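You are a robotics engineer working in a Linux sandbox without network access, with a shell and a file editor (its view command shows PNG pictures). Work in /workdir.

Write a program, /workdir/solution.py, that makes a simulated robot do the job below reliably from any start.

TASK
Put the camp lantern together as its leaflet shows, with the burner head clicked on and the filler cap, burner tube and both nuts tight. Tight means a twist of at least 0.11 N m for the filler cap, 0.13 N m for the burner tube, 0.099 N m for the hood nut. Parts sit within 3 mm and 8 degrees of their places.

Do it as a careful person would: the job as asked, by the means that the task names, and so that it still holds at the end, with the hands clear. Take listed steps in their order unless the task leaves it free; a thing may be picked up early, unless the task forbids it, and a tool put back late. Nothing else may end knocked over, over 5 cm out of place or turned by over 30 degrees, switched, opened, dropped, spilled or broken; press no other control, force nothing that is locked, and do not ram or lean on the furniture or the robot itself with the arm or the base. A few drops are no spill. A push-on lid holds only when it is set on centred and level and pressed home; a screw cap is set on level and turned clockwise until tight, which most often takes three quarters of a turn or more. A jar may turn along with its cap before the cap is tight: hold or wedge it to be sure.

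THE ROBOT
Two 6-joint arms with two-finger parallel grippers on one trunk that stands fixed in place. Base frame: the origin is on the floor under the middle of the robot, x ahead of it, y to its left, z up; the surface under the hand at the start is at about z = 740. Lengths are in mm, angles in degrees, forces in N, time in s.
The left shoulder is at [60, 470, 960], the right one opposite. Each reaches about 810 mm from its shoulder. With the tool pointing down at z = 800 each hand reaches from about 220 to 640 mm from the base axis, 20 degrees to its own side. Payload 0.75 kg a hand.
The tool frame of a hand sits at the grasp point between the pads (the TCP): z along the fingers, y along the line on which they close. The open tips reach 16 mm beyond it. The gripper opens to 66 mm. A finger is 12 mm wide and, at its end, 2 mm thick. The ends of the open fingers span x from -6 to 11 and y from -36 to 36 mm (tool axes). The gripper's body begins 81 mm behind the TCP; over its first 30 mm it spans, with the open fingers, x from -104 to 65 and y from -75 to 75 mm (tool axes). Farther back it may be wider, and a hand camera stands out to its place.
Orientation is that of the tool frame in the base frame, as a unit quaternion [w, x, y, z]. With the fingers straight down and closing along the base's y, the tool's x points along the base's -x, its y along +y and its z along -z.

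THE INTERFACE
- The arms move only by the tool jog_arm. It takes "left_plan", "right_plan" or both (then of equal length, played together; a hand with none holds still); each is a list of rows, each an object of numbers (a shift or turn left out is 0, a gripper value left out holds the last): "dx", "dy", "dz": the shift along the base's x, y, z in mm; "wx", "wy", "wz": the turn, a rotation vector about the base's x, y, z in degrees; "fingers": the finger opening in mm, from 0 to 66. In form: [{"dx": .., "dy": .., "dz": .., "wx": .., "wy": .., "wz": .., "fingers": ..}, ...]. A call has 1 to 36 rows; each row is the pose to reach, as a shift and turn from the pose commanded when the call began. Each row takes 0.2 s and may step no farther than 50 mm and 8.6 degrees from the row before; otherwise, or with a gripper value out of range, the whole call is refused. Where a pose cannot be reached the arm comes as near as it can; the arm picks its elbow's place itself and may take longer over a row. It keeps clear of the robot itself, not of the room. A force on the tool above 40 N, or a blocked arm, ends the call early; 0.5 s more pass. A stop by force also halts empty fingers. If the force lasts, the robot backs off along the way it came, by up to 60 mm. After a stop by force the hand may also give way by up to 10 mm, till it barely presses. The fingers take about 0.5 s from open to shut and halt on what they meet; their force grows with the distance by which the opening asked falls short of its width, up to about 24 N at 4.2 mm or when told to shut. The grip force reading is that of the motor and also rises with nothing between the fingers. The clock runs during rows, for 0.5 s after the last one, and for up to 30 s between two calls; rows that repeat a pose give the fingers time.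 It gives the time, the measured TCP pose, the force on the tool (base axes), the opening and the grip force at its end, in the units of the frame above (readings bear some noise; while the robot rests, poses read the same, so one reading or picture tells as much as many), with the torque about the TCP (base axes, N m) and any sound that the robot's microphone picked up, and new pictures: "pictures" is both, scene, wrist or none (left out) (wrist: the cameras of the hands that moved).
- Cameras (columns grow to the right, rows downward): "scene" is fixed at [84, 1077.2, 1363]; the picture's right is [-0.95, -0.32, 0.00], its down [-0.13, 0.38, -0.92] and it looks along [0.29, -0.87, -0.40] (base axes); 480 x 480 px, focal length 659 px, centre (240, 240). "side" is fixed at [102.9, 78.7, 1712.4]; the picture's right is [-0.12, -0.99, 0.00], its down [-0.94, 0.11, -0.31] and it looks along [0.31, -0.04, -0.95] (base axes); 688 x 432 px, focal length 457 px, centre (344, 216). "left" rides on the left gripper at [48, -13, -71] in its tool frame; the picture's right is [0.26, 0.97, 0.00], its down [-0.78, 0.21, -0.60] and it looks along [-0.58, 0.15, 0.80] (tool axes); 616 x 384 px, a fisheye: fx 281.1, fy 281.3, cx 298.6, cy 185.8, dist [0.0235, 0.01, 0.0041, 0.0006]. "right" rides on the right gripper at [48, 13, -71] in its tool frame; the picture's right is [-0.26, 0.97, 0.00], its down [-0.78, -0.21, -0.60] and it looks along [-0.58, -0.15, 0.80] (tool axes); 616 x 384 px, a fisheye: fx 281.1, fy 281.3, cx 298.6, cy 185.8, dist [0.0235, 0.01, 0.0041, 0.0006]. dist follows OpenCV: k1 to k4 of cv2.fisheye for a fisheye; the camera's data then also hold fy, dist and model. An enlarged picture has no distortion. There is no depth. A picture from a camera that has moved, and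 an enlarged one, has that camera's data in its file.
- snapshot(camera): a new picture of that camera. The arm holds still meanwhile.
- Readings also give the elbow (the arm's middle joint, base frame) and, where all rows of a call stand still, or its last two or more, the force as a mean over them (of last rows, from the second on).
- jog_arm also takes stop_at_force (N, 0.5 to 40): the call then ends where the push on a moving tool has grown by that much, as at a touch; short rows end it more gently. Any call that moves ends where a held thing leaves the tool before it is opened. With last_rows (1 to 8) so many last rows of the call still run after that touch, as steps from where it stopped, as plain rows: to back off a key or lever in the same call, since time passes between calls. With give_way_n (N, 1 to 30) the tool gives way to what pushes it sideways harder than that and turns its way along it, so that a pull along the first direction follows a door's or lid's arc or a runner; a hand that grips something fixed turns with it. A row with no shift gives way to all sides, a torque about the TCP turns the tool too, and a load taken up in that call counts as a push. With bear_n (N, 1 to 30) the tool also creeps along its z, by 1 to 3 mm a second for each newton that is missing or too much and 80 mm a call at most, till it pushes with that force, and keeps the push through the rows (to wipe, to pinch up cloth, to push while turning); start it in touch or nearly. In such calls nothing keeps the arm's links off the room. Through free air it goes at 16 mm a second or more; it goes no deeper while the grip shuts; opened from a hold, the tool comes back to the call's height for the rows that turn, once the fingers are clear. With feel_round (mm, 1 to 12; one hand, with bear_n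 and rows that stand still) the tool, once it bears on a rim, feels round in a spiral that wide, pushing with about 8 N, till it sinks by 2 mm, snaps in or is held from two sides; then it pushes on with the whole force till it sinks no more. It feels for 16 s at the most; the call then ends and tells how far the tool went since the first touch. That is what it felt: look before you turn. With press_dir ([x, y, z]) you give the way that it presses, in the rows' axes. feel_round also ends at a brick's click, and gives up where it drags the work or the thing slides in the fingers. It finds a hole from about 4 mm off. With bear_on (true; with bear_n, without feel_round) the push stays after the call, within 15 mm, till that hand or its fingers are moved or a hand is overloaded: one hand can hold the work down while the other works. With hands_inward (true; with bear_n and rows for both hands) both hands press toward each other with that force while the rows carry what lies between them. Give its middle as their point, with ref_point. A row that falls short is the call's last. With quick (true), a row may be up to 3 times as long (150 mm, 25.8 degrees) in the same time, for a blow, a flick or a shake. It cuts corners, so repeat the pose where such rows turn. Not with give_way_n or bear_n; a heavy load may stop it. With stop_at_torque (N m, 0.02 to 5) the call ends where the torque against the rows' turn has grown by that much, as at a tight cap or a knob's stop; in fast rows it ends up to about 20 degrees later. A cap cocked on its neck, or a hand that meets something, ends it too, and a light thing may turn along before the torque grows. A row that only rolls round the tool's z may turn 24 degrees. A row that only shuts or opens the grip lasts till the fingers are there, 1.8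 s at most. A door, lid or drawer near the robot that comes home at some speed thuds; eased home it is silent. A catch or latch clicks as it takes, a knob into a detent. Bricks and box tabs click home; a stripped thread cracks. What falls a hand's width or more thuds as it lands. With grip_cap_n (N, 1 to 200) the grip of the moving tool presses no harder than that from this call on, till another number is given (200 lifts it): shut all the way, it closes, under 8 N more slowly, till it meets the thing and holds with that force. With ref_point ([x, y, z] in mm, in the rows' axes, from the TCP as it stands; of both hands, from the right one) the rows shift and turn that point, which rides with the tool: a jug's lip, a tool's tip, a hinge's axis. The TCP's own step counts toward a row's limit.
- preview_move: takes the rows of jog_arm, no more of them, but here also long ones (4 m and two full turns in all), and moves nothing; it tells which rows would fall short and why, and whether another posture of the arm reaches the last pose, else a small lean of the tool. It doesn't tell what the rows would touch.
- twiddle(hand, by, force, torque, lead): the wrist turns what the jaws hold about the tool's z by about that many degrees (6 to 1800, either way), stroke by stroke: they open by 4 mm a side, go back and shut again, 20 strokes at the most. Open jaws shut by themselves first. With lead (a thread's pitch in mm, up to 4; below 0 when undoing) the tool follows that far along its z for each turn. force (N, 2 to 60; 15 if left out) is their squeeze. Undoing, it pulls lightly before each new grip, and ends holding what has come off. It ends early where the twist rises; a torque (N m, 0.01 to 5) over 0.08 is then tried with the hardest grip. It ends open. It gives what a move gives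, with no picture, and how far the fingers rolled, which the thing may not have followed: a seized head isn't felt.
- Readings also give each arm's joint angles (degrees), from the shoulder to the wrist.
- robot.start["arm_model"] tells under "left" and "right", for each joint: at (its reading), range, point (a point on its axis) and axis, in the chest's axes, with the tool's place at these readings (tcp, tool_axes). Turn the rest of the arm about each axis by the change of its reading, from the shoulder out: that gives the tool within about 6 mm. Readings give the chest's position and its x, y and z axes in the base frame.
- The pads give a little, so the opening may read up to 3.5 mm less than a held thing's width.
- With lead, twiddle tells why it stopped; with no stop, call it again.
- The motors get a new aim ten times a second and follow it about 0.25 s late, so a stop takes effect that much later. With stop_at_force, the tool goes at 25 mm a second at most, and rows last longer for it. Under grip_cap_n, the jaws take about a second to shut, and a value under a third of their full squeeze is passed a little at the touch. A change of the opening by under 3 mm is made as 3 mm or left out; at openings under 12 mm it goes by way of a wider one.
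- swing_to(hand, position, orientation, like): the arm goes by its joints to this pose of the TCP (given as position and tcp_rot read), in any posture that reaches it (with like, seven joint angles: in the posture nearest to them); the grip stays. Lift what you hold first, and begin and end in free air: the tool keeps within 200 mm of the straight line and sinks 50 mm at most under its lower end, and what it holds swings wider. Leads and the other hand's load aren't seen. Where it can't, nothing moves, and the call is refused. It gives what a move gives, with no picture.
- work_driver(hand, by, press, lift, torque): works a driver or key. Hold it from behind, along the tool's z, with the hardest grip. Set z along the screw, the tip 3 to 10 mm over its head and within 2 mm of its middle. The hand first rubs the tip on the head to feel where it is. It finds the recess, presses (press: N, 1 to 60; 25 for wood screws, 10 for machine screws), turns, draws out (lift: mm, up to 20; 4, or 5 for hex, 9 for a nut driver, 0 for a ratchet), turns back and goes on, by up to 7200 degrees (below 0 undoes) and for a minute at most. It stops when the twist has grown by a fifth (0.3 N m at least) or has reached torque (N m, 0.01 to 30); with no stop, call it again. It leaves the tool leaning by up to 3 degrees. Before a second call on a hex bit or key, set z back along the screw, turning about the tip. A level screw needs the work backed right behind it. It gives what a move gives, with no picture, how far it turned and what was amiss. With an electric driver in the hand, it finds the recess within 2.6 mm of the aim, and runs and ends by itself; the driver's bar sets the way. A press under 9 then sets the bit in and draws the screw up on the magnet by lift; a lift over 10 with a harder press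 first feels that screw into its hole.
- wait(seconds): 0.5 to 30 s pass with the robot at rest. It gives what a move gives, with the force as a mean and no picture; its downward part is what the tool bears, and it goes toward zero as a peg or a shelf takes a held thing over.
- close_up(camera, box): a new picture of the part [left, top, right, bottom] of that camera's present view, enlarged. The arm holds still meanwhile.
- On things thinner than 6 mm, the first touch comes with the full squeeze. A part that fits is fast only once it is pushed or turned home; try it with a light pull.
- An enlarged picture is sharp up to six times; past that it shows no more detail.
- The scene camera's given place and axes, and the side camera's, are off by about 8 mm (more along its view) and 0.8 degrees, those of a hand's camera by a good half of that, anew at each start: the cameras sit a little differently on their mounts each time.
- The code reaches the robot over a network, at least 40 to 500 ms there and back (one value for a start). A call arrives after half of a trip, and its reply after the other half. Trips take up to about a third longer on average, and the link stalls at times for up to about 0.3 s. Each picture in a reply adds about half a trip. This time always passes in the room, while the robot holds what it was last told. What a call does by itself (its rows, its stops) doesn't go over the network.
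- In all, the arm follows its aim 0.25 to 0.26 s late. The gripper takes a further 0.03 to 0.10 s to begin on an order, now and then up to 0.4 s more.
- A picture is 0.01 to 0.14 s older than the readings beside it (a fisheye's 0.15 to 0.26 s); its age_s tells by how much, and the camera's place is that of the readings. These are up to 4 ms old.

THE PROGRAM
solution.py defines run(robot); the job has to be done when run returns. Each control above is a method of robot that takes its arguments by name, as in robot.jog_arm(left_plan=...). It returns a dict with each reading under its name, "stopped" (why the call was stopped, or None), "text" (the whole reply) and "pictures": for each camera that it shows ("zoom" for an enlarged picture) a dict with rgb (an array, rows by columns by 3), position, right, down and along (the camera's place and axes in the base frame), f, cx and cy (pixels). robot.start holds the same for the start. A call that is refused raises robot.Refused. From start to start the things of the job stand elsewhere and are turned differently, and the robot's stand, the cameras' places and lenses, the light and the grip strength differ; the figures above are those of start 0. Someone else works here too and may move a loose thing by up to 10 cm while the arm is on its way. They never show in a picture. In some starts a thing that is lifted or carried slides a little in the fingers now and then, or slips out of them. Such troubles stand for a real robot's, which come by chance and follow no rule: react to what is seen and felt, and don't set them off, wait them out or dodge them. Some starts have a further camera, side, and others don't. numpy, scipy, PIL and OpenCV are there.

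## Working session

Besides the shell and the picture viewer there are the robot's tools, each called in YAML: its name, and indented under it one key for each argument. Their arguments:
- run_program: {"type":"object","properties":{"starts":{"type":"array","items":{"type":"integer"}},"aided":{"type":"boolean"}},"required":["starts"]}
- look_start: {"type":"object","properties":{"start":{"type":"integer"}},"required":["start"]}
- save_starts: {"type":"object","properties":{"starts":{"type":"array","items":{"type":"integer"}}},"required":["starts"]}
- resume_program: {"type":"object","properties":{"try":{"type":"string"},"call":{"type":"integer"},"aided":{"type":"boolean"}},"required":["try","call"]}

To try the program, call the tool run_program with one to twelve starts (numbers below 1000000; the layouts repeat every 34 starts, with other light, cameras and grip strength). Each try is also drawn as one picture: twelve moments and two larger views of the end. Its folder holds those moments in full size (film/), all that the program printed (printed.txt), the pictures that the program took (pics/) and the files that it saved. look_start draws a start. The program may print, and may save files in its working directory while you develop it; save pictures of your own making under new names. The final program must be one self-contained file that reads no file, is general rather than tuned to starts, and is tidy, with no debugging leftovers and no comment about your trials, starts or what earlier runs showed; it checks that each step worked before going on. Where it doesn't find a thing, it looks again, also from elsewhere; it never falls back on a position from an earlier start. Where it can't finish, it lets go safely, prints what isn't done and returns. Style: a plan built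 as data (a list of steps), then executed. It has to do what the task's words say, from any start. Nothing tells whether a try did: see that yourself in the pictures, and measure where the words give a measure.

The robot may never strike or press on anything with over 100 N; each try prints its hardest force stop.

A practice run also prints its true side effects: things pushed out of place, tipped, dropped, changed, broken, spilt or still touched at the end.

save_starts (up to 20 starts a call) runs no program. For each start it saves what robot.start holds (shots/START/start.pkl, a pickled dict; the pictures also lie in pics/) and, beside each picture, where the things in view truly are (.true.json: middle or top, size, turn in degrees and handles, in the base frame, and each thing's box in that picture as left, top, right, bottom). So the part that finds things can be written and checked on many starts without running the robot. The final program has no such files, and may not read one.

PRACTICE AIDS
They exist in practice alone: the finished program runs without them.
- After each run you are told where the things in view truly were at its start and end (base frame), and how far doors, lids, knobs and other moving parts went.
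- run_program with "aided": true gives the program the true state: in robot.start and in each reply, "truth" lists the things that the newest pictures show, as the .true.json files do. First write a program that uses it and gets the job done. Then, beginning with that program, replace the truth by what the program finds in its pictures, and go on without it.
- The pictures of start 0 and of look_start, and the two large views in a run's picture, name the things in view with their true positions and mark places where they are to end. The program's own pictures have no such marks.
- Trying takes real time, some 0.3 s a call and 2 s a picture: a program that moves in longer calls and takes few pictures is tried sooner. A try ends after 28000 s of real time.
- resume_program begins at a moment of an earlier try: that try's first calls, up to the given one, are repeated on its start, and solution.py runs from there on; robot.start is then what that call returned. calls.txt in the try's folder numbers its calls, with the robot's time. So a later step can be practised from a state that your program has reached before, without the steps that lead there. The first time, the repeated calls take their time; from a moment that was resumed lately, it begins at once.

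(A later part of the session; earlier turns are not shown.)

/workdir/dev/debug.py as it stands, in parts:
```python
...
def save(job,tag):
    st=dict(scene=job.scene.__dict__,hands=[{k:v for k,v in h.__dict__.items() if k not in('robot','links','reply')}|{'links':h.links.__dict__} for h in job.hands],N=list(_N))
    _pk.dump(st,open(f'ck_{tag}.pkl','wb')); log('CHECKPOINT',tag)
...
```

run_program:
  starts: [172,173,174,175,176,177,178,179,180,181,182,183]

```text
start 172: the program ran to its end; ended at 2690 s after 1617 calls; force stops 0; side effects: none; picture: runs/045_start172/film.png
truly, at the start (base frame, mm): pump plunger middle [499.0, 301.0, 770.0], turned -79.0 degrees; slotted collar middle [699.0, 298.0, 754.0], turned -90.0 degrees; lantern frame middle [419.0, -30.0, 782.0], turned -108.0 degrees; hard mantle middle [656.0, 146.0, 754.0], turned -84.0 degrees; glass globe middle [440.0, -188.0, 774.0], turned -115.0 degrees; lantern hood middle [564.0, -106.0, 748.0], turned -74.0 degrees; filler cap middle [509.0, 244.0, 774.0], turned -79.0 degrees; burner tube middle [520.0, 187.0, 781.0], turned -79.0 degrees; burner head middle [595.0, 200.0, 774.0], turned -79.0 degrees; hood nut middle [574.0, 315.0, 777.0], turned -79.0 degrees; hood nut middle [584.0, 257.0, 777.0], turned -79.0 degrees; drilled parts block middle [547.0, 251.0, 757.0], turned -79.0 degrees; lantern tank middle [573.0, 50.0, 789.0], turned -90.0 degrees
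truly, at the end (base frame, mm): pump plunger middle [321.0, 92.0, 786.0], turned -159.0 degrees; slotted collar middle [302.0, 56.0, 806.0], turned -12.0 degrees; lantern frame middle [302.0, 57.0, 862.0], turned -119.0 degrees; hard mantle middle [302.0, 57.0, 867.0], turned 10.0 degrees; glass globe middle [303.0, 56.0, 857.0], turned -94.0 degrees; lantern hood middle [303.0, 57.0, 899.0], turned -119.0 degrees; filler cap middle [282.0, 21.0, 800.0], turned -166.0 degrees; burner tube middle [302.0, 57.0, 842.0], turned -180.0 degrees; burner head middle [302.0, 57.0, 857.0], turned -170.0 degrees; hood nut middle [320.0, 89.0, 904.0], turned 135.0 degrees; hood nut middle [284.0, 24.0, 904.0], turned 127.0 degrees; friction plate middle [510.0, -388.0, 754.0], turned -76.0 degrees; long plate rest middle [510.0, -460.0, 746.0], turned -90.0 degrees; friction plate middle [510.0, -532.0, 754.0], turned -90.0 degrees; drilled parts block middle [545.0, 251.0, 757.0], turned -79.0 degrees; lantern tank middle [296.0, 60.0, 789.0], turned -119.0 degrees

start 173: the program ran to its end; ended at 2443 s after 1666 calls; force stops 0; side effects: none; picture: runs/045_start173/film.png
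truly, at the start (base frame, mm): pump plunger middle [438.0, 267.0, 770.0], turned -60.0 degrees; slotted collar middle [688.0, 239.0, 754.0], turned -102.0 degrees; lantern frame middle [475.0, -75.0, 782.0], turned -93.0 degrees; hard mantle middle [693.0, 127.0, 754.0], turned -94.0 degrees; glass globe middle [513.0, -223.0, 774.0], turned -97.0 degrees; lantern hood middle [659.0, -143.0, 748.0], turned -78.0 degrees; filler cap middle [467.0, 217.0, 774.0], turned -60.0 degrees; burner tube middle [496.0, 167.0, 781.0], turned -60.0 degrees; burner head middle [562.0, 206.0, 774.0], turned -60.0 degrees; hood nut middle [503.0, 306.0, 777.0], turned -60.0 degrees; hood nut middle [533.0, 256.0, 777.0], turned -60.0 degrees; drilled parts block middle [500.0, 237.0, 757.0], turned -60.0 degrees; lantern tank middle [573.0, 50.0, 789.0], turned -90.0 degrees
truly, at the end (base frame, mm): pump plunger middle [323.0, 85.0, 786.0], turned -127.0 degrees; slotted collar middle [305.0, 48.0, 806.0], turned -35.0 degrees; lantern frame middle [305.0, 48.0, 862.0], turned -118.0 degrees; hard mantle middle [305.0, 48.0, 867.0], turned 171.0 degrees; glass globe middle [306.0, 48.0, 857.0], turned -65.0 degrees; lantern hood middle [305.0, 49.0, 899.0], turned -118.0 degrees; filler cap middle [287.0, 12.0, 800.0], turned -130.0 degrees; burner tube middle [305.0, 48.0, 842.0], turned -150.0 degrees; burner head middle [305.0, 48.0, 857.0], turned -145.0 degrees; hood nut middle [323.0, 81.0, 904.0], turned 178.0 degrees; hood nut middle [288.0, 16.0, 904.0], turned 167.0 degrees; friction plate middle [510.0, -388.0, 754.0], turned -76.0 degrees; long plate rest middle [510.0, -460.0, 746.0], turned -90.0 degrees; drilled parts block middle [498.0, 237.0, 757.0],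 turned -59.0 degrees; friction plate middle [510.0, -532.0, 754.0], turned -90.0 degrees; lantern tank middle [299.0, 51.0, 789.0], turned -116.0 degrees
put on the mantle: the mantle does not go down
put on the hood: the hood has moved

start 174: the program ran to its end; ended at 2846 s after 1607 calls; force stops 0; side effects: none; picture: runs/045_start174/film.png
truly, at the start (base frame, mm): pump plunger middle [468.0, 253.0, 770.0], turned -87.0 degrees; slotted collar middle [647.0, 252.0, 754.0], turned -99.0 degrees; lantern frame middle [376.0, -31.0, 782.0], turned -89.0 degrees; hard mantle middle [639.0, 89.0, 754.0], turned -65.0 degrees; glass globe middle [470.0, -167.0, 774.0], turned -124.0 degrees; lantern hood middle [600.0, -214.0, 748.0], turned -108.0 degrees; filler cap middle [471.0, 195.0, 774.0], turned -87.0 degrees; burner tube middle [475.0, 137.0, 781.0], turned -87.0 degrees; burner head middle [550.0, 142.0, 774.0], turned -87.0 degrees; hood nut middle [543.0, 257.0, 777.0], turned -87.0 degrees; hood nut middle [547.0, 199.0, 777.0], turned -87.0 degrees; drilled parts block middle [509.0, 197.0, 757.0], turned -87.0 degrees; lantern tank middle [523.0, 0.0, 789.0], turned -90.0 degrees; friction plate middle [460.0, -438.0, 754.0], turned -76.0 degrees
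truly, at the end (base frame, mm): pump plunger middle [300.0, 127.0, 786.0], turned -162.0 degrees; slotted collar middle [279.0, 93.0, 806.0], turned -172.0 degrees; lantern frame middle [279.0, 93.0, 862.0], turned -124.0 degrees; hard mantle middle [278.0, 92.0, 867.0], turned -146.0 degrees; glass globe middle [278.0, 92.0, 857.0], turned -96.0 degrees; lantern hood middle [278.0, 93.0, 899.0], turned -124.0 degrees; filler cap middle [256.0, 58.0, 800.0], turned -165.0 degrees; burner tube middle [279.0, 93.0, 842.0], turned 173.0 degrees; burner head middle [279.0, 93.0, 857.0], turned -173.0 degrees; hood nut middle [299.0, 123.0, 904.0], turned 155.0 degrees; hood nut middle [258.0, 62.0, 904.0], turned 130.0 degrees; friction plate middle [460.0, -438.0, 754.0], turned -76.0 degrees; long plate rest middle [460.0, -510.0, 746.0], turned -90.0 degrees; lantern tank middle [273.0, 96.0, 789.0], turned -123.0 degrees; friction plate middle [460.0, -582.0, 754.0], turned -90.0 degrees; drilled parts block middle [507.0, 198.0, 757.0], turned -86.0 degrees

start 175: the program ran to its end; ended at 1502 s after 902 calls; force stops 0; side effects: none; picture: runs/045_start175/film.png
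truly, at the start (base frame, mm): pump plunger middle [300.0, 172.0, 770.0], turned -75.0 degrees; slotted collar middle [536.0, 215.0, 754.0], turned -100.0 degrees; lantern frame middle [354.0, -78.0, 782.0], turned -65.0 degrees; hard mantle middle [527.0, 123.0, 754.0], turned -97.0 degrees; glass globe middle [487.0, -188.0, 774.0], turned -115.0 degrees; lantern hood middle [612.0, -207.0, 748.0], turned -109.0 degrees; filler cap middle [315.0, 116.0, 774.0], turned -75.0 degrees; burner tube middle [330.0, 60.0, 781.0], turned -75.0 degrees; burner head middle [403.0, 80.0, 774.0], turned -75.0 degrees; hood nut middle [373.0, 192.0, 777.0], turned -75.0 degrees; hood nut middle [388.0, 136.0, 777.0], turned -75.0 degrees; lantern tank middle [523.0, 0.0, 789.0], turned -90.0 degrees; drilled parts block middle [351.0, 126.0, 757.0], turned -75.0 degrees; friction plate middle [460.0, -438.0, 754.0], turned -76.0 degrees; friction plate middle [605.0, -438.0, 754.0], turned -62.0 degrees; long plate rest middle [460.0, -510.0, 746.0], turned -90.0 degrees
truly, at the end (base frame, mm): pump plunger middle [535.0, 290.0, 786.0], turned -111.0 degrees; slotted collar middle [520.0, 252.0, 806.0], turned -163.0 degrees; lantern frame middle [520.0, 252.0, 862.0], turned -111.0 degrees; hard mantle middle [527.0, 123.0, 754.0], turned -97.0 degrees; glass globe middle [487.0, -188.0, 774.0], turned -115.0 degrees; lantern hood middle [612.0, -207.0, 748.0], turned -109.0 degrees; filler cap middle [506.0, 214.0, 800.0], turned -122.0 degrees; burner tube middle [520.0, 252.0, 847.0], turned -125.0 degrees; burner head middle [403.0, 80.0, 774.0], turned -75.0 degrees; hood nut middle [373.0, 192.0, 777.0], turned -75.0 degrees; hood nut middle [388.0, 136.0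, 777.0], turned -75.0 degrees; friction plate middle [460.0, -438.0, 754.0], turned -76.0 degrees; long plate rest middle [460.0, -510.0, 746.0], turned -90.0 degrees; drilled parts block middle [351.0, 127.0, 757.0], turned -75.0 degrees; lantern tank middle [514.0, 255.0, 789.0], turned -111.0 degrees; friction plate middle [460.0, -582.0, 754.0], turned -90.0 degrees
screw on the burner tube: the tube does not go in
screw on the burner tube: no hand can take the tube to its seat
screw on the burner tube: no hand can take the tube to its seat
screw on the burner tube: no hand can take the tube to its seat
screw on the burner tube: no hand can take the tube to its seat
screw on the burner tube: no hand can take the tube to its seat
Not done: screw on the burner tube; click on the burner head; put on the mantle; put on the globe; put on the hood; run down the first nut; screw on the second nut; tighten the first nut; tighten the second nut; take the hands away

start 176: the program ran to its end; ended at 2571 s after 1668 calls; force stops 0; side effects: none; picture: runs/045_start176/film.png
truly, at the start (base frame, mm): pump plunger middle [312.0, 221.0, 770.0], turned -95.0 degrees; slotted collar middle [587.0, 315.0, 754.0], turned -120.0 degrees; lantern frame middle [443.0, -105.0, 782.0], turned -88.0 degrees; hard mantle middle [579.0, 192.0, 754.0], turned -129.0 degrees; glass globe middle [451.0, -211.0, 774.0], turned -91.0 degrees; lantern hood middle [593.0, -134.0, 748.0], turned -65.0 degrees; filler cap middle [307.0, 163.0, 774.0], turned -95.0 degrees; burner tube middle [303.0, 106.0, 781.0], turned -95.0 degrees; burner head middle [378.0, 99.0, 774.0], turned -95.0 degrees; hood nut middle [388.0, 215.0, 777.0], turned -95.0 degrees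; hood nut middle [383.0, 157.0, 777.0], turned -95.0 degrees; drilled parts block middle [345.0, 160.0, 757.0], turned -95.0 degrees; lantern tank middle [523.0, 50.0, 789.0], turned -90.0 degrees
truly, at the end (base frame, mm): pump plunger middle [308.0, 39.0, 786.0], turned -142.0 degrees; slotted collar middle [294.0, 0.0, 806.0], turned 170.0 degrees; lantern frame middle [294.0, 1.0, 862.0], turned -110.0 degrees; hard mantle middle [295.0, 0.0, 867.0], turned 151.0 degrees; glass globe middle [294.0, 0.0, 857.0], turned -62.0 degrees; lantern hood middle [295.0, 1.0, 899.0], turned -110.0 degrees; filler cap middle [281.0, -38.0, 800.0], turned -158.0 degrees; burner tube middle [294.0, 0.0, 842.0], turned 176.0 degrees; burner head middle [294.0, 0.0, 857.0], turned -160.0 degrees; hood nut middle [307.0, 35.0, 904.0], turned 163.0 degrees; hood nut middle [282.0, -34.0, 904.0], turned 151.0 degrees; friction plate middle [460.0, -388.0, 754.0], turned -76.0 degrees; long plate rest middle [460.0, -460.0, 746.0], turned -90.0 degrees; drilled parts block middle [345.0, 161.0, 757.0], turned -95.0 degrees; friction plate middle [460.0, -532.0, 754.0], turned -90.0 degrees; friction plate middle [605.0, -388.0, 754.0], turned -62.0 degrees

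start 177: the program ran to its end; ended at 2868 s after 1686 calls; force stops 0; side effects: none; picture: runs/045_start177/film.png
truly, at the start (base frame, mm): pump plunger middle [449.0, 227.0, 770.0], turned -75.0 degrees; slotted collar middle [638.0, 187.0, 754.0], turned -109.0 degrees; lantern frame middle [470.0, -151.0, 782.0], turned -96.0 degrees; hard mantle middle [619.0, 40.0, 754.0], turned -70.0 degrees; glass globe middle [522.0, -295.0, 774.0], turned -100.0 degrees; lantern hood middle [612.0, -182.0, 748.0], turned -88.0 degrees; filler cap middle [464.0, 171.0, 774.0], turned -75.0 degrees; burner tube middle [479.0, 115.0, 781.0], turned -75.0 degrees; burner head middle [552.0, 134.0, 774.0], turned -75.0 degrees; hood nut middle [523.0, 246.0, 777.0], turned -75.0 degrees; hood nut middle [538.0, 190.0, 777.0], turned -75.0 degrees; drilled parts block middle [501.0, 180.0, 757.0], turned -75.0 degrees; lantern tank middle [523.0, 0.0, 789.0], turned -90.0 degrees; friction plate middle [460.0, -438.0, 754.0], turned -76.0 degrees
truly, at the end (base frame, mm): pump plunger middle [321.0, 100.0, 786.0], turned -128.0 degrees; slotted collar middle [300.0, 65.0, 806.0], turned -20.0 degrees; lantern frame middle [300.0, 66.0, 862.0], turned -122.0 degrees; hard mantle middle [301.0, 65.0, 867.0], turned 9.0 degrees; glass globe middle [300.0, 65.0, 857.0], turned -62.0 degrees; lantern hood middle [300.0, 66.0, 899.0], turned -122.0 degrees; filler cap middle [279.0, 31.0, 800.0], turned -159.0 degrees; burner tube middle [300.0, 66.0, 842.0], turned -180.0 degrees; burner head middle [300.0, 66.0, 857.0], turned -160.0 degrees; hood nut middle [320.0, 97.0, 904.0], turned 174.0 degrees; hood nut middle [281.0, 34.0, 904.0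], turned 142.0 degrees; friction plate middle [460.0, -438.0, 754.0], turned -76.0 degrees; long plate rest middle [460.0, -510.0, 746.0], turned -90.0 degrees; friction plate middle [460.0, -582.0, 754.0], turned -90.0 degrees; drilled parts block middle [498.0, 182.0, 757.0], turned -74.0 degrees; lantern tank middle [294.0, 69.0, 789.0], turned -121.0 degrees
put on the collar: the collar does not go in

start 178: the program ran to its end; ended at 2343 s after 1570 calls; force stops 0; side effects: none; picture: runs/045_start178/film.png
truly, at the start (base frame, mm): pump plunger middle [402.0, 301.0, 770.0], turned -106.0 degrees; slotted collar middle [687.0, 277.0, 754.0], turned -65.0 degrees; lantern frame middle [364.0, -49.0, 782.0], turned -106.0 degrees; hard mantle middle [543.0, 140.0, 754.0], turned -64.0 degrees; glass globe middle [502.0, -97.0, 774.0], turned -59.0 degrees; lantern hood middle [615.0, -130.0, 748.0], turned -102.0 degrees; filler cap middle [386.0, 246.0, 774.0], turned -106.0 degrees; burner tube middle [369.0, 190.0, 781.0], turned -106.0 degrees; burner head middle [442.0, 169.0, 774.0], turned -106.0 degrees; hood nut middle [475.0, 280.0, 777.0], turned -106.0 degrees; hood nut middle [458.0, 224.0, 777.0], turned -106.0 degrees; lantern tank middle [523.0, 50.0, 789.0], turned -90.0 degrees; drilled parts block middle [422.0, 235.0, 757.0], turned -106.0 degrees; friction plate middle [460.0, -388.0, 754.0], turned -76.0 degrees
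truly, at the end (base frame, mm): pump plunger middle [306.0, 109.0, 786.0], turned 178.0 degrees; slotted collar middle [291.0, 71.0, 806.0], turned 30.0 degrees; lantern frame middle [291.0, 72.0, 862.0], turned -116.0 degrees; hard mantle middle [291.0, 72.0, 867.0], turned -149.0 degrees; glass globe middle [291.0, 72.0, 857.0], turned -36.0 degrees; lantern hood middle [291.0, 72.0, 899.0], turned -116.0 degrees; filler cap middle [275.0, 34.0, 800.0], turned -179.0 degrees; burner tube middle [291.0, 72.0, 842.0], turned 153.0 degrees; burner head middle [291.0, 72.0, 857.0], turned 178.0 degrees; hood nut middle [307.0, 105.0, 904.0], turned 128.0 degrees; hood nut middle [274.0, 39.0, 904.0], turned 122.0 degrees; friction plate middle [460.0, -388.0, 754.0], turned -76.0 degrees; drilled parts block middle [422.0, 234.0, 757.0], turned -106.0 degrees; long plate rest middle [460.0, -460.0, 746.0], turned -90.0 degrees; friction plate middle [460.0, -532.0, 754.0], turned -90.0 degrees; lantern tank middle [284.0, 74.0, 789.0], turned -113.0 degrees

start 179: the program ran to its end; ended at 2487 s after 1597 calls; force stops 0; side effects: none; picture: runs/045_start179/film.png
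truly, at the start (base frame, mm): pump plunger middle [387.0, 280.0, 770.0], turned -91.0 degrees; slotted collar middle [563.0, 283.0, 754.0], turned -79.0 degrees; lantern frame middle [465.0, -99.0, 782.0], turned -88.0 degrees; hard mantle middle [572.0, 169.0, 754.0], turned -120.0 degrees; glass globe middle [462.0, -222.0, 774.0], turned -80.0 degrees; lantern hood middle [633.0, -164.0, 748.0], turned -85.0 degrees; filler cap middle [387.0, 222.0, 774.0], turned -91.0 degrees; burner tube middle [386.0, 164.0, 781.0], turned -91.0 degrees; burner head middle [462.0, 163.0, 774.0], turned -91.0 degrees; hood nut middle [463.0, 279.0, 777.0], turned -91.0 degrees; hood nut middle [463.0, 221.0, 777.0], turned -91.0 degrees; drilled parts block middle [425.0, 221.0, 757.0], turned -91.0 degrees; lantern tank middle [523.0, 50.0, 789.0], turned -90.0 degrees; friction plate middle [460.0, -388.0, 754.0], turned -76.0 degrees
truly, at the end (base frame, mm): pump plunger middle [338.0, 86.0, 786.0], turned -165.0 degrees; slotted collar middle [314.0, 54.0, 806.0], turned -167.0 degrees; lantern frame middle [314.0, 54.0, 862.0], turned -129.0 degrees; hard mantle middle [315.0, 53.0, 867.0], turned 142.0 degrees; glass globe middle [314.0, 53.0, 857.0], turned -68.0 degrees; lantern hood middle [315.0, 54.0, 899.0], turned -129.0 degrees; filler cap middle [290.0, 21.0, 800.0], turned 159.0 degrees; burner tube middle [314.0, 54.0, 842.0], turned 170.0 degrees; burner head middle [314.0, 54.0, 857.0], turned 178.0 degrees; hood nut middle [337.0, 82.0, 904.0], turned 142.0 degrees; hood nut middle [291.0, 25.0, 904.0], turned 130.0 degrees; friction plate middle [460.0, -388.0, 754.0], turned -76.0 degrees; drilled parts block middle [424.0, 222.0, 757.0], turned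 -90.0 degrees; long plate rest middle [460.0, -460.0, 746.0], turned -90.0 degrees; friction plate middle [460.0, -532.0, 754.0], turned -90.0 degrees; lantern tank middle [309.0, 58.0, 789.0], turned -126.0 degrees

start 180: the program ran to its end; ended at 2501 s after 1674 calls; force stops 0; side effects: none; picture: runs/045_start180/film.png
truly, at the start (base frame, mm): pump plunger middle [411.0, 269.0, 770.0], turned -58.0 degrees; slotted collar middle [707.0, 288.0, 754.0], turned -82.0 degrees; lantern frame middle [503.0, -103.0, 782.0], turned -112.0 degrees; hard mantle middle [678.0, 219.0, 754.0], turned -101.0 degrees; glass globe middle [508.0, -213.0, 774.0], turned -101.0 degrees; lantern hood middle [653.0, -164.0, 748.0], turned -80.0 degrees; filler cap middle [442.0, 220.0, 774.0], turned -58.0 degrees; burner tube middle [473.0, 171.0, 781.0], turned -58.0 degrees; burner head middle [537.0, 212.0, 774.0], turned -58.0 degrees; hood nut middle [476.0, 310.0, 777.0], turned -58.0 degrees; hood nut middle [507.0, 261.0, 777.0], turned -58.0 degrees; drilled parts block middle [474.0, 240.0, 757.0], turned -58.0 degrees; lantern tank middle [573.0, 50.0, 789.0], turned -90.0 degrees
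truly, at the end (base frame, mm): pump plunger middle [311.0, 83.0, 786.0], turned -111.0 degrees; slotted collar middle [297.0, 45.0, 806.0], turned -14.0 degrees; lantern frame middle [297.0, 45.0, 862.0], turned -112.0 degrees; hard mantle middle [297.0, 45.0, 867.0], turned -12.0 degrees; glass globe middle [297.0, 45.0, 857.0], turned -65.0 degrees; lantern hood middle [297.0, 46.0, 899.0], turned -112.0 degrees; filler cap middle [282.0, 7.0, 800.0], turned -132.0 degrees; burner tube middle [297.0, 45.0, 842.0], turned -143.0 degrees; burner head middle [297.0, 45.0, 857.0], turned -141.0 degrees; hood nut middle [310.0, 79.0, 904.0], turned -170.0 degrees; hood nut middle [283.0, 11.0, 904.0], turned 158.0 degrees; friction plate middle [510.0, -388.0, 754.0], turned -76.0 degrees; drilled parts block middle [475.0, 240.0, 757.0], turned -58.0 degrees; long plate rest middle [510.0, -460.0, 746.0], turned -90.0 degrees; friction plate middle [510.0, -532.0, 754.0], turned -90.0 degrees; lantern tank middle [290.0, 48.0, 789.0], turned -111.0 degrees
put on the hood: the hood has moved

start 181: the program ran to its end; ended at 2491 s after 1706 calls; force stops 0; side effects: none; picture: runs/045_start181/film.png
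truly, at the start (base frame, mm): pump plunger middle [430.0, 296.0, 770.0], turned -110.0 degrees; slotted collar middle [659.0, 289.0, 754.0], turned -88.0 degrees; lantern frame middle [502.0, -90.0, 782.0], turned -67.0 degrees; hard mantle middle [578.0, 224.0, 754.0], turned -86.0 degrees; glass globe middle [504.0, -222.0, 774.0], turned -103.0 degrees; lantern hood middle [632.0, -134.0, 748.0], turned -103.0 degrees; filler cap middle [410.0, 242.0, 774.0], turned -110.0 degrees; burner tube middle [390.0, 187.0, 781.0], turned -110.0 degrees; burner head middle [462.0, 161.0, 774.0], turned -110.0 degrees; hood nut middle [501.0, 270.0, 777.0], turned -110.0 degrees; hood nut middle [482.0, 216.0, 777.0], turned -110.0 degrees; drilled parts block middle [446.0, 229.0, 757.0], turned -110.0 degrees; lantern tank middle [573.0, 50.0, 789.0], turned -90.0 degrees
truly, at the end (base frame, mm): pump plunger middle [323.0, 88.0, 786.0], turned -175.0 degrees; slotted collar middle [312.0, 49.0, 806.0], turned -153.0 degrees; lantern frame middle [313.0, 49.0, 862.0], turned -105.0 degrees; hard mantle middle [313.0, 49.0, 867.0], turned -171.0 degrees; glass globe middle [313.0, 48.0, 857.0], turned -66.0 degrees; lantern hood middle [313.0, 50.0, 899.0], turned -105.0 degrees; filler cap middle [302.0, 9.0, 800.0], turned 174.0 degrees; burner tube middle [312.0, 49.0, 842.0], turned 149.0 degrees; burner head middle [312.0, 49.0, 857.0], turned -174.0 degrees; hood nut middle [322.0, 85.0, 904.0], turned 139.0 degrees; hood nut middle [303.0, 13.0, 904.0], turned 136.0 degrees; drilled parts block middle [445.0, 229.0, 757.0], turned -110.0 degrees; friction plate middle [510.0, -388.0, 754.0], turned -76.0 degrees; long plate rest middle [510.0, -460.0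, 746.0], turned -90.0 degrees; friction plate middle [510.0, -532.0, 754.0], turned -90.0 degrees; lantern tank middle [306.0, 51.0, 789.0], turned -105.0 degrees
screw on the burner tube: the tube is not where it was

start 182: the program ran to its end; ended at 2791 s after 1671 calls; force stops 0; side effects: none; picture: runs/045_start182/film.png
truly, at the start (base frame, mm): pump plunger middle [505.0, 297.0, 770.0], turned -97.0 degrees; slotted collar middle [674.0, 284.0, 754.0], turned -74.0 degrees; lantern frame middle [547.0, -97.0, 782.0], turned -83.0 degrees; hard mantle middle [690.0, 108.0, 754.0], turned -75.0 degrees; glass globe middle [443.0, -176.0, 774.0], turned -71.0 degrees; lantern hood middle [682.0, -143.0, 748.0], turned -88.0 degrees; filler cap middle [497.0, 239.0, 774.0], turned -97.0 degrees; burner tube middle [490.0, 182.0, 781.0], turned -97.0 degrees; burner head middle [565.0, 172.0, 774.0], turned -97.0 degrees; hood nut middle [580.0, 287.0, 777.0], turned -97.0 degrees; hood nut middle [573.0, 229.0, 777.0], turned -97.0 degrees; drilled parts block middle [535.0, 234.0, 757.0], turned -97.0 degrees; lantern tank middle [573.0, 50.0, 789.0], turned -90.0 degrees; friction plate middle [510.0, -388.0, 754.0], turned -76.0 degrees
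truly, at the end (base frame, mm): pump plunger middle [354.0, 86.0, 786.0], turned 172.0 degrees; slotted collar middle [329.0, 54.0, 806.0], turned -2.0 degrees; lantern frame middle [329.0, 53.0, 862.0], turned -128.0 degrees; hard mantle middle [329.0, 54.0, 867.0], turned 171.0 degrees; glass globe middle [329.0, 53.0, 857.0], turned -60.0 degrees; lantern hood middle [329.0, 54.0, 899.0], turned -128.0 degrees; filler cap middle [304.0, 21.0, 800.0], turned 158.0 degrees; burner tube middle [329.0, 54.0, 842.0], turned 144.0 degrees; burner head middle [329.0, 54.0, 857.0], turned 162.0 degrees; hood nut middle [352.0, 82.0, 904.0], turned 127.0 degrees; hood nut middle [306.0, 24.0, 904.0], turned 104.0 degrees; friction plate middle [510.0, -388.0, 754.0], turned -76.0 degrees; long plate rest middle [510.0, -460.0, 746.0], turned -90.0 degrees; friction plate middle [510.0, -532.0, 754.0], turned -90.0 degrees; drilled parts block middle [534.0, 234.0, 757.0], turned -97.0 degrees; lantern tank middle [324.0, 58.0, 789.0], turned -128.0 degrees
put on the mantle: the mantle is not where it was
put on the hood: out of reach

start 183: the program ran to its end; ended at 2384 s after 1612 calls; force stops 0; side effects: none; picture: runs/045_start183/film.png
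truly, at the start (base frame, mm): pump plunger middle [420.0, 289.0, 770.0], turned -81.0 degrees; slotted collar middle [594.0, 286.0, 754.0], turned -90.0 degrees; lantern frame middle [460.0, -84.0, 782.0], turned -88.0 degrees; hard mantle middle [689.0, 156.0, 754.0], turned -101.0 degrees; glass globe middle [495.0, -209.0, 774.0], turned -101.0 degrees; lantern hood middle [622.0, -153.0, 748.0], turned -136.0 degrees; filler cap middle [429.0, 232.0, 774.0], turned -81.0 degrees; burner tube middle [438.0, 175.0, 781.0], turned -81.0 degrees; burner head middle [513.0, 187.0, 774.0], turned -81.0 degrees; hood nut middle [495.0, 301.0, 777.0], turned -81.0 degrees; hood nut middle [504.0, 244.0, 777.0], turned -81.0 degrees; drilled parts block middle [467.0, 238.0, 757.0], turned -81.0 degrees; lantern tank middle [573.0, 50.0, 789.0], turned -90.0 degrees
truly, at the end (base frame, mm): pump plunger middle [343.0, 87.0, 786.0], turned -159.0 degrees; slotted collar middle [323.0, 52.0, 806.0], turned -160.0 degrees; lantern frame middle [324.0, 52.0, 862.0], turned -121.0 degrees; hard mantle middle [324.0, 52.0, 867.0], turned 159.0 degrees; glass globe middle [324.0, 51.0, 857.0], turned -70.0 degrees; lantern hood middle [324.0, 53.0, 899.0], turned -121.0 degrees; filler cap middle [304.0, 16.0, 800.0], turned -169.0 degrees; burner tube middle [324.0, 52.0, 842.0], turned -176.0 degrees; burner head middle [324.0, 52.0, 857.0], turned -171.0 degrees; hood nut middle [343.0, 84.0, 904.0], turned 157.0 degrees; hood nut middle [305.0, 20.0, 904.0], turned 131.0 degrees; friction plate middle [510.0, -388.0, 754.0], turned -76.0 degrees; drilled parts block middle [467.0, 238.0, 757.0], turned -81.0 degrees; long plate rest middle [510.0, -460.0, 746.0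], turned -90.0 degrees; friction plate middle [510.0, -532.0, 754.0], turned -90.0 degrees; lantern tank middle [318.0, 56.0, 789.0], turned -119.0 degrees
```

View /workdir/runs/045_start175/film.png

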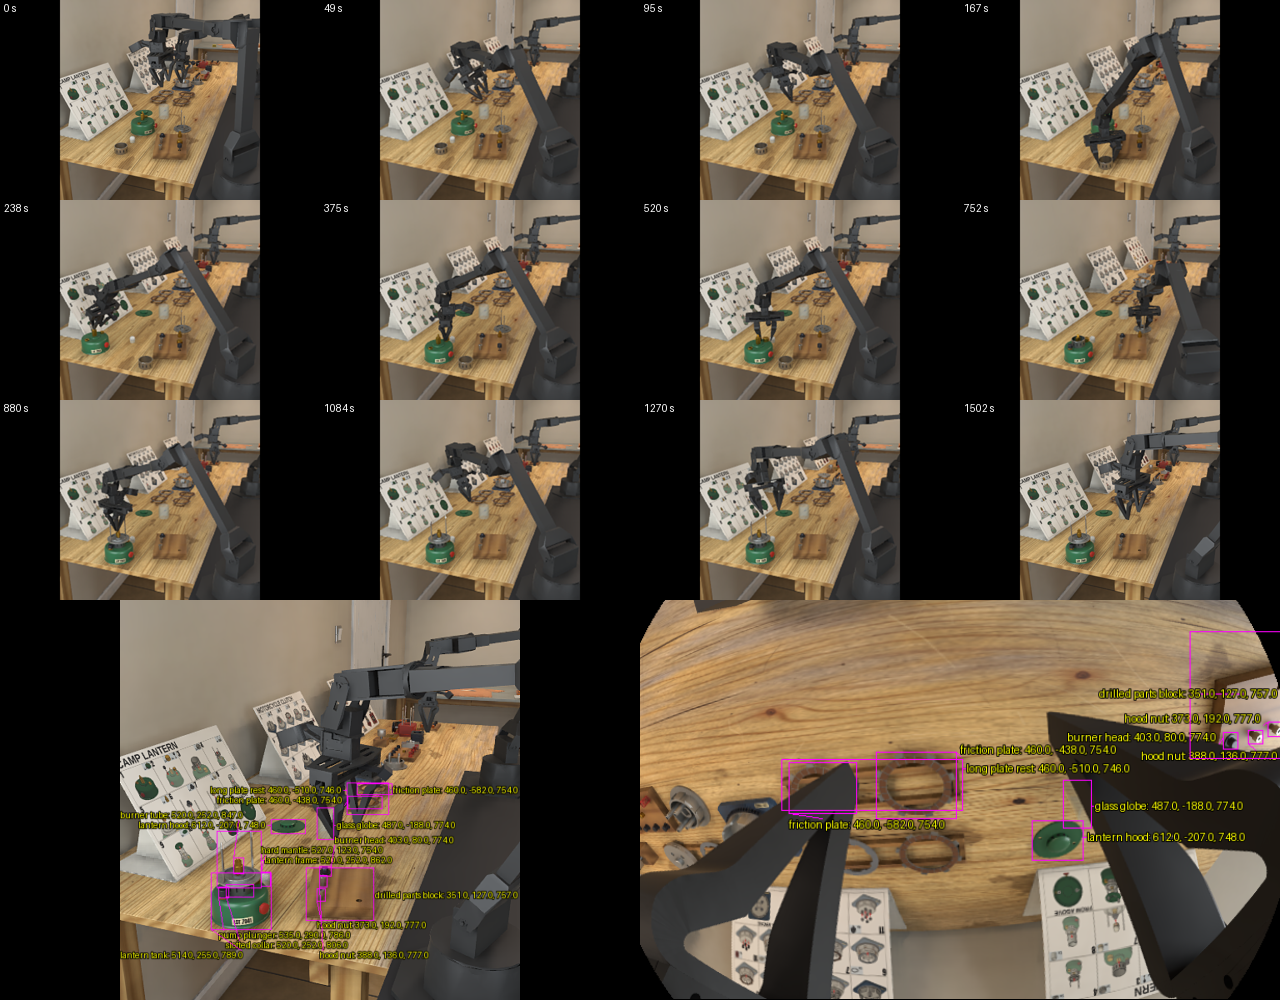

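```bash
cd /workdir; cp solution.py dev/sol_045.py.txt; ls runs/045_start175 runs/045_start175/pics | head -30; wc -l runs/045_start175/calls.txt; tail -150 runs/045_start175/calls.txt | cut -c1-220 | head -20
```

```text
runs/045_start175:
calls.txt
film
film.png
pics
printed.txt
solution.py

runs/045_start175/pics:
000_left.json
000_left.png
000_right.json
000_right.png
000_scene.json
000_scene.png
000_side.json
000_side.png
007_zoom.json
007_zoom.png
011_zoom.json
011_zoom.png
013_left.json
013_left.png
015_zoom.json
015_zoom.png
018_zoom.json
018_zoom.png
020_zoom.json
020_zoom.png
023_zoom.json
902 runs/045_start175/calls.txt
753 1204.5 s wait
754 1204.7 s close_up
755 1208.8 s wait
756 1208.9 s close_up
757 1212.4 s wait
758 1212.6 s close_up
759 1219.9 s jog_arm
760 1224.3 s jog_arm
761 1225.6 s jog_arm
762 1226.8 s wait
763 1227.0 s snapshot
764 1228.4 s wait
765 1228.6 s close_up
766 1231.3 s wait
767 1231.4 s close_up
768 1234.2 s wait
769 1234.3 s close_up
770 1238.2 s wait
771 1238.4 s close_up
772 1243.0 s wait
```

```bash
cd /workdir/runs/045_start175; awk '$2>800 && $2<1130' calls.txt | awk '{printf "%s:%s:%s ", $1,$2,substr($4,1,4)} END{print ""}'; ls pics | grep png | tr '\n' ' ' | cut -c1-3000; cat /workdir/dev/mont.py
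```

```text
521:800.6:jog_ 522:801.6:jog_ 523:802.7:jog_ 524:803.8:jog_ 525:804.8:jog_ 526:805.9:jog_ 527:807.0:jog_ 528:808.1:wait 529:808.3:clos 530:812.3:jog_ 531:814.6:jog_ 532:815.7:wait 533:815.9:clos 534:817.9:wait 535:818.2:clos 536:820.3:jog_ 537:826.0:jog_ 538:827.1:wait 539:827.3:clos 540:829.3:wait 541:829.4:clos 542:832.1:jog_ 543:833.2:wait 544:833.4:clos 545:835.4:wait 546:835.5:clos 547:837.4:jog_ 548:839.3:jog_ 549:840.3:jog_ 550:841.4:jog_ 551:842.5:jog_ 552:843.9:jog_ 553:846.0:jog_ 554:847.2:wait 555:847.3:clos 556:854.7:jog_ 557:855.9:wait 558:856.0:clos 559:858.8:wait 560:858.9:clos 561:861.1:jog_ 562:862.3:wait 563:862.4:clos 564:864.8:jog_ 565:865.9:jog_ 566:867.0:jog_ 567:868.1:jog_ 568:869.3:jog_ 569:870.4:jog_ 570:871.4:jog_ 571:872.5:jog_ 572:873.6:jog_ 573:874.6:jog_ 574:875.8:jog_ 575:876.8:jog_ 576:877.9:jog_ 577:879.0:jog_ 578:880.0:jog_ 579:881.1:jog_ 580:882.2:jog_ 581:883.2:jog_ 582:884.3:jog_ 583:885.4:jog_ 584:886.5:jog_ 585:887.5:jog_ 586:888.6:jog_ 587:889.6:jog_ 588:890.7:jog_ 589:891.8:jog_ 590:892.8:jog_ 591:893.9:jog_ 592:895.0:jog_ 593:896.0:jog_ 594:897.1:jog_ 595:898.2:jog_ 596:899.3:jog_ 597:900.3:jog_ 598:901.4:jog_ 599:902.5:jog_ 600:903.5:jog_ 601:904.8:jog_ 602:907.1:jog_ 603:913.0:jog_ 604:914.7:jog_ 605:915.8:wait 606:916.0:snap 607:917.4:wait 608:917.6:clos 609:919.2:wait 610:919.3:clos 611:921.0:wait 612:921.1:clos 613:924.5:wait 614:924.7:clos 615:928.1:wait 616:928.3:clos 617:932.1:wait 618:932.3:clos 619:938.4:jog_ 620:942.5:jog_ 621:943.8:jog_ 622:945.0:wait 623:945.1:snap 624:946.5:wait 625:946.7:clos 626:948.1:wait 627:948.3:clos 628:949.7:wait 629:949.9:clos 630:954.5:wait 631:954.7:clos 632:958.4:wait 633:958.6:clos 634:965.0:wait 635:965.2:clos 636:971.2:jog_ 637:975.7:jog_ 638:976.9:jog_ 639:978.1:wait 640:978.2:snap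 641:979.6:wait 642:979.8:clos 643:982.9:wait 644:983.1:clos 645:987.3:wait 646:987.5:clos 647:991.2:wait 648:991.3:clos 649:999.6:jog_ 650:1004.1:jog_ 651:1005.4:jog_ 652:1006.6:wait 653:1006.7:snap 654:1008.1:wait 655:1008.3:clos 656:1011.0:wait 657:1011.2:clos 658:1014.1:wait 659:1014.3:clos 660:1017.8:wait 661:1017.9:clos 662:1025.3:jog_ 663:1030.0:jog_ 664:1031.2:jog_ 665:1032.4:wait 666:1032.6:snap 667:1034.0:wait 668:1034.2:clos 669:1035.8:wait 670:1035.9:clos 671:1037.5:wait 672:1037.7:clos 673:1041.1:wait 674:1041.2:clos 675:1044.8:wait 676:1044.9:clos 677:1048.9:wait 678:1049.1:clos 679:1056.5:jog_ 680:1061.0:jog_ 681:1062.2:jog_ 682:1063.4:wait 683:1063.6:snap 684:1065.2:wait 685:1065.3:clos 686:1068.0:wait 687:1068.2:clos 688:1072.6:jog_ 689:1075.1:jog_ 690:1079.7:jog_ 691:1084.2:jog_ 692:1085.5:jog_ 693:1086.7:wait 694:1086.8:snap 695:1088.2:wait 696:1088.4:clos 697:1091.8:wait 698:1091.9:clos 699:1096.3:wait 700:1096.5:clos 701:1099.6:wait 702:1099.8:clos 703:1108.0:jog_ 704:1112.4:jog_ 705:1113.9:jog_ 706:1115.0:wait 707:1115.2:snap 708:1116.8:wait 709:1116.9:clos 710:1121.0:wait 711:1121.2:clos 712:1124.4:wait 713:1124.5:clos 714:1128.7:wait 715:1128.8:clos 
000_left.png 000_right.png 000_scene.png 000_side.png 007_zoom.png 011_zoom.png 013_left.png 015_zoom.png 018_zoom.png 020_zoom.png 023_zoom.png 025_zoom.png 028_zoom.png 030_zoom.png 033_zoom.png 035_zoom.png 038_zoom.png 040_zoom.png 042_zoom.png 044_zoom.png 052_zoom.png 056_zoom.png 058_right.png 060_zoom.png 063_zoom.png 065_zoom.png 068_zoom.png 070_zoom.png 077_left.png 079_zoom.png 086_right.png 088_zoom.png 095_zoom.png 098_zoom.png 109_zoom.png 112_zoom.png 127_zoom.png 132_zoom.png 135_zoom.png 146_zoom.png 150_zoom.png 154_zoom.png 164_zoom.png 168_zoom.png 172_zoom.png 184_zoom.png 188_zoom.png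 192_zoom.png 204_zoom.png 208_zoom.png 210_zoom.png 213_zoom.png 216_zoom.png 225_zoom.png 229_zoom.png 231_zoom.png 234_zoom.png 249_zoom.png 253_zoom.png 263_zoom.png 278_zoom.png 288_zoom.png 300_zoom.png 313_zoom.png 324_zoom.png 335_zoom.png 348_zoom.png 358_zoom.png 371_zoom.png 382_zoom.png 404_zoom.png 421_zoom.png 423_zoom.png 427_zoom.png 429_zoom.png 432_zoom.png 434_zoom.png 442_zoom.png 445_zoom.png 447_zoom.png 450_zoom.png 473_zoom.png 477_zoom.png 479_zoom.png 483_zoom.png 487_zoom.png 494_zoom.png 497_zoom.png 499_zoom.png 502_zoom.png 517_zoom.png 521_zoom.png 523_zoom.png 527_zoom.png 530_zoom.png 539_zoom.png 542_zoom.png 544_zoom.png 547_zoom.png 557_zoom.png 560_zoom.png 579_zoom.png 583_zoom.png 585_zoom.png 589_zoom.png 591_zoom.png 594_zoom.png 597_zoom.png 606_zoom.png 609_zoom.png 611_zoom.png 614_zoom.png 658_left.png 660_zoom.png 662_zoom.png 664_zoom.png 666_zoom.png 669_zoom.png 671_zoom.png 676_right.png 678_zoom.png 680_zoom.png 682_zoom.png 684_zoom.png 686_zoom.png 688_zoom.png 694_left.png 696_zoom.png 698_zoom.png 700_zoom.png 702_zoom.png 707_right.png 709_zoom.png 711_zoom.png 713_zoom.png 715_zoom.png 721_left.png 723_zoom.png 725_zoom.png 727_zoom.png 729_zoom.png 731_zoom.png 733_zoom.png 738_right.png 740_zoom.png 742_zoom.png 750_left.png 752_zoom.png 754_zoom.png 756_zoom.png 758_zoom.png 763_right.png 765_zoom.png 767_zoom.png 769_zoom.png 771_zoom.png 777_left.png 779_zoom.png 781_zoom.png 783_zoom.png 785_zoom.png 787_zoom.png 792_right.png 794_zoom.png 796_zoom.png 798_zoom.png 805_left.png 807_zoom.png 809_zoom.png 812_zoom.png 814_zoom.png 816_zoom.png 821_right.png 823_zoom.png 825_zoom.png 827_zoom.png 829_zoom.png 831_zoom.png 836_left.png 838_zoom.png 840_zoom.png 842_zoom.png 844_zoom.png 847_zoom.png 849_zoom.png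 854_right.png 856_zoom.png 858_zoom.png 860_zoom.png 862_zoom.png 869_left.png 871_zoom.png 873_zoom.png 875_zoom.png 877_zoom.png 879_zoom.png 881_zoom.png 888_left.png 890_zoom.png 892_zoom.png 894_zoom.png 896_zoom.png 901_right.png 903_zoom.png 905_zoom.png 910_left.png 912_zoom.png 914_zoom.png 916_zoom.png 918_zoom.png 920_zoom.png 926_right.png 928_zoom.png 930_zoom.png 932_zoom.png 934_zoom.png 939_left.png 941_zoom.png 943_zoom.png 945_zoom.png 947_zoom.png 949_zoom.png 954_right.png 956_zoom.png 958_zoom.png 961_zoom.png 
import sys
from PIL import Image, ImageDraw
def mont(files,out,cols=2,rot=False,scale=1.0,label=True):
    ims=[Image.open(f).convert('RGB') for f in files]
    if rot: ims=[i.rotate(180) for i in ims]
    if scale!=1: ims=[i.resize((int(i.width*scale),int(i.height*scale)),Image.LANCZOS) for i in ims]
    w=max(i.width for i in ims);h=max(i.height for i in ims)
    rows=(len(ims)+cols-1)//cols
    M=Image.new('RGB',(w*cols,h*rows))
    for k,i in enumerate(ims):
        if label: ImageDraw.Draw(i).text((3,3),files[k].split('/')[-1],fill=(255,255,0))
        M.paste(i,((k%cols)*w,(k//cols)*h))
    M.save(out)
if __name__=='__main__':
    import argparse
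    a=argparse.ArgumentParser();a.add_argument('f',nargs='+');a.add_argument('-c',type=int,default=2);a.add_argument('-r',action='store_true');a.add_argument('-s',type=float,default=1);a.add_argument('-o',default='/workdir/dev/m.png')
    a=a.parse_args(); mont(a.f,a.o,a.c,a.r,a.s)
```

```bash
cd /workdir/runs/045_start175/pics; python3 /workdir/dev/mont.py -c 4 -r -s 0.6 585_zoom.png 589_zoom.png 591_zoom.png 594_zoom.png 597_zoom.png 606_zoom.png 609_zoom.png 611_zoom.png 614_zoom.png 658_left.png 660_zoom.png 662_zoom.png; cat 614_zoom.json; ls ../film
```

```text
{"position": [529.9, 298.8, 952.8], "right": [0.9957, -0.0922, -0.0113], "down": [-0.0709, -0.8331, 0.5485], "along": [-0.06, -0.5453, -0.8361], "f": 428.2, "cx": 315.5, "cy": 379.0, "age_s": 0.191}00_0s.png
01_49s.png
02_95s.png
03_167s.png
04_238s.png
05_375s.png
06_520s.png
07_752s.png
08_880s.png
09_1084s.png
10_1270s.png
11_1502s.png
```

View /workdir/dev/m.png

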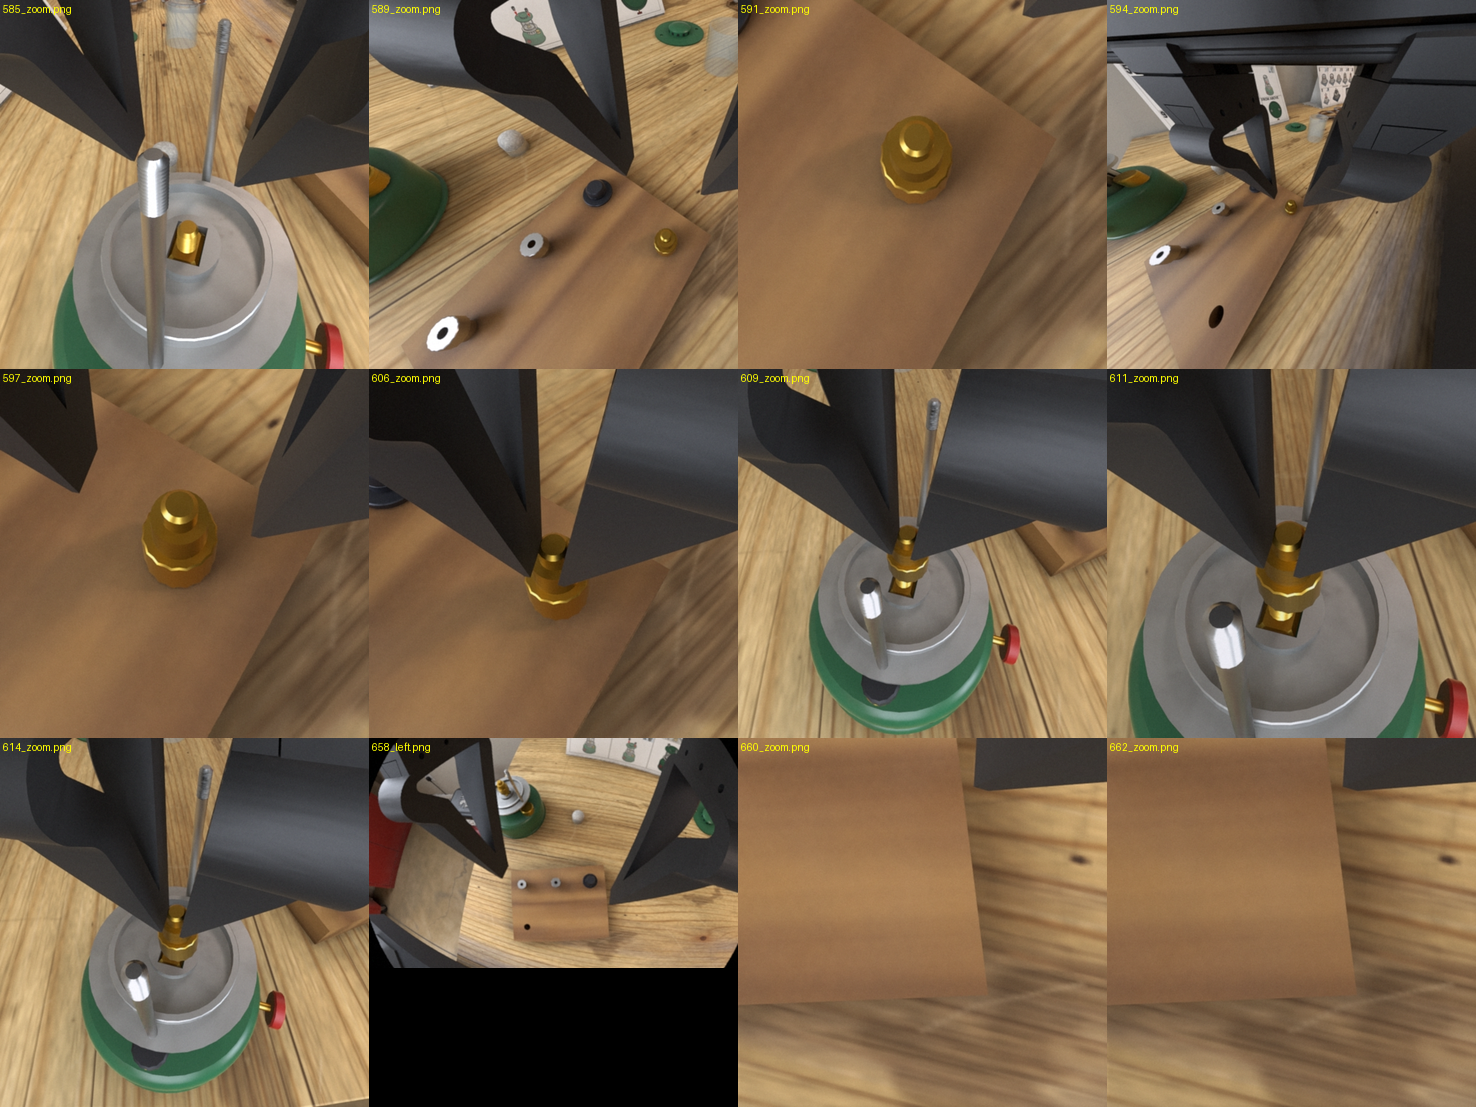

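```bash
cd /workdir/runs/045_start175/pics; ls /workdir/runs/044_start160/v*held_tube*; python3 /workdir/dev/mont.py -c 2 -r 606_zoom.png 611_zoom.png; python3 - <<'E'
from PIL import Image
import glob
m=Image.open('/workdir/dev/m.png'); fs=sorted(glob.glob('/workdir/runs/044_start160/v*held_tube*'))[:2]
M=Image.new('RGB',(1232,1232)); M.paste(m,(0,0))
for k,f in enumerate(fs): M.paste(Image.open(f),(616*k,616))
M.save('/workdir/dev/m.png')
E
cat 597_zoom.json; echo; cat 606_zoom.json; echo; cat 611_zoom.json
```

```text
/workdir/runs/044_start160/v0459_held_tube.jpg
/workdir/runs/044_start160/v0464_held_tube.jpg
/workdir/runs/044_start160/v0479_held_tube.jpg
{"position": [289.4, 87.5, 890.7], "right": [0.6493, 0.7569, 0.0745], "down": [0.5704, -0.5495, 0.6106], "along": [0.503, -0.3539, -0.7884], "f": 874.8, "cx": 312.1, "cy": 561.1, "age_s": 0.184}
{"position": [287.2, 88.3, 884.1], "right": [0.6478, 0.7582, 0.0731], "down": [0.5806, -0.5535, 0.5971], "along": [0.4932, -0.3443, -0.7988], "f": 682.2, "cx": 298.8, "cy": 407.7, "age_s": 0.204}
{"position": [530.2, 305.6, 956.9], "right": [0.9953, -0.0957, -0.0155], "down": [-0.0682, -0.8049, 0.5895], "along": [-0.0688, -0.5856, -0.8076], "f": 729.5, "cx": 303.3, "cy": 432.5, "age_s": 0.194}
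```

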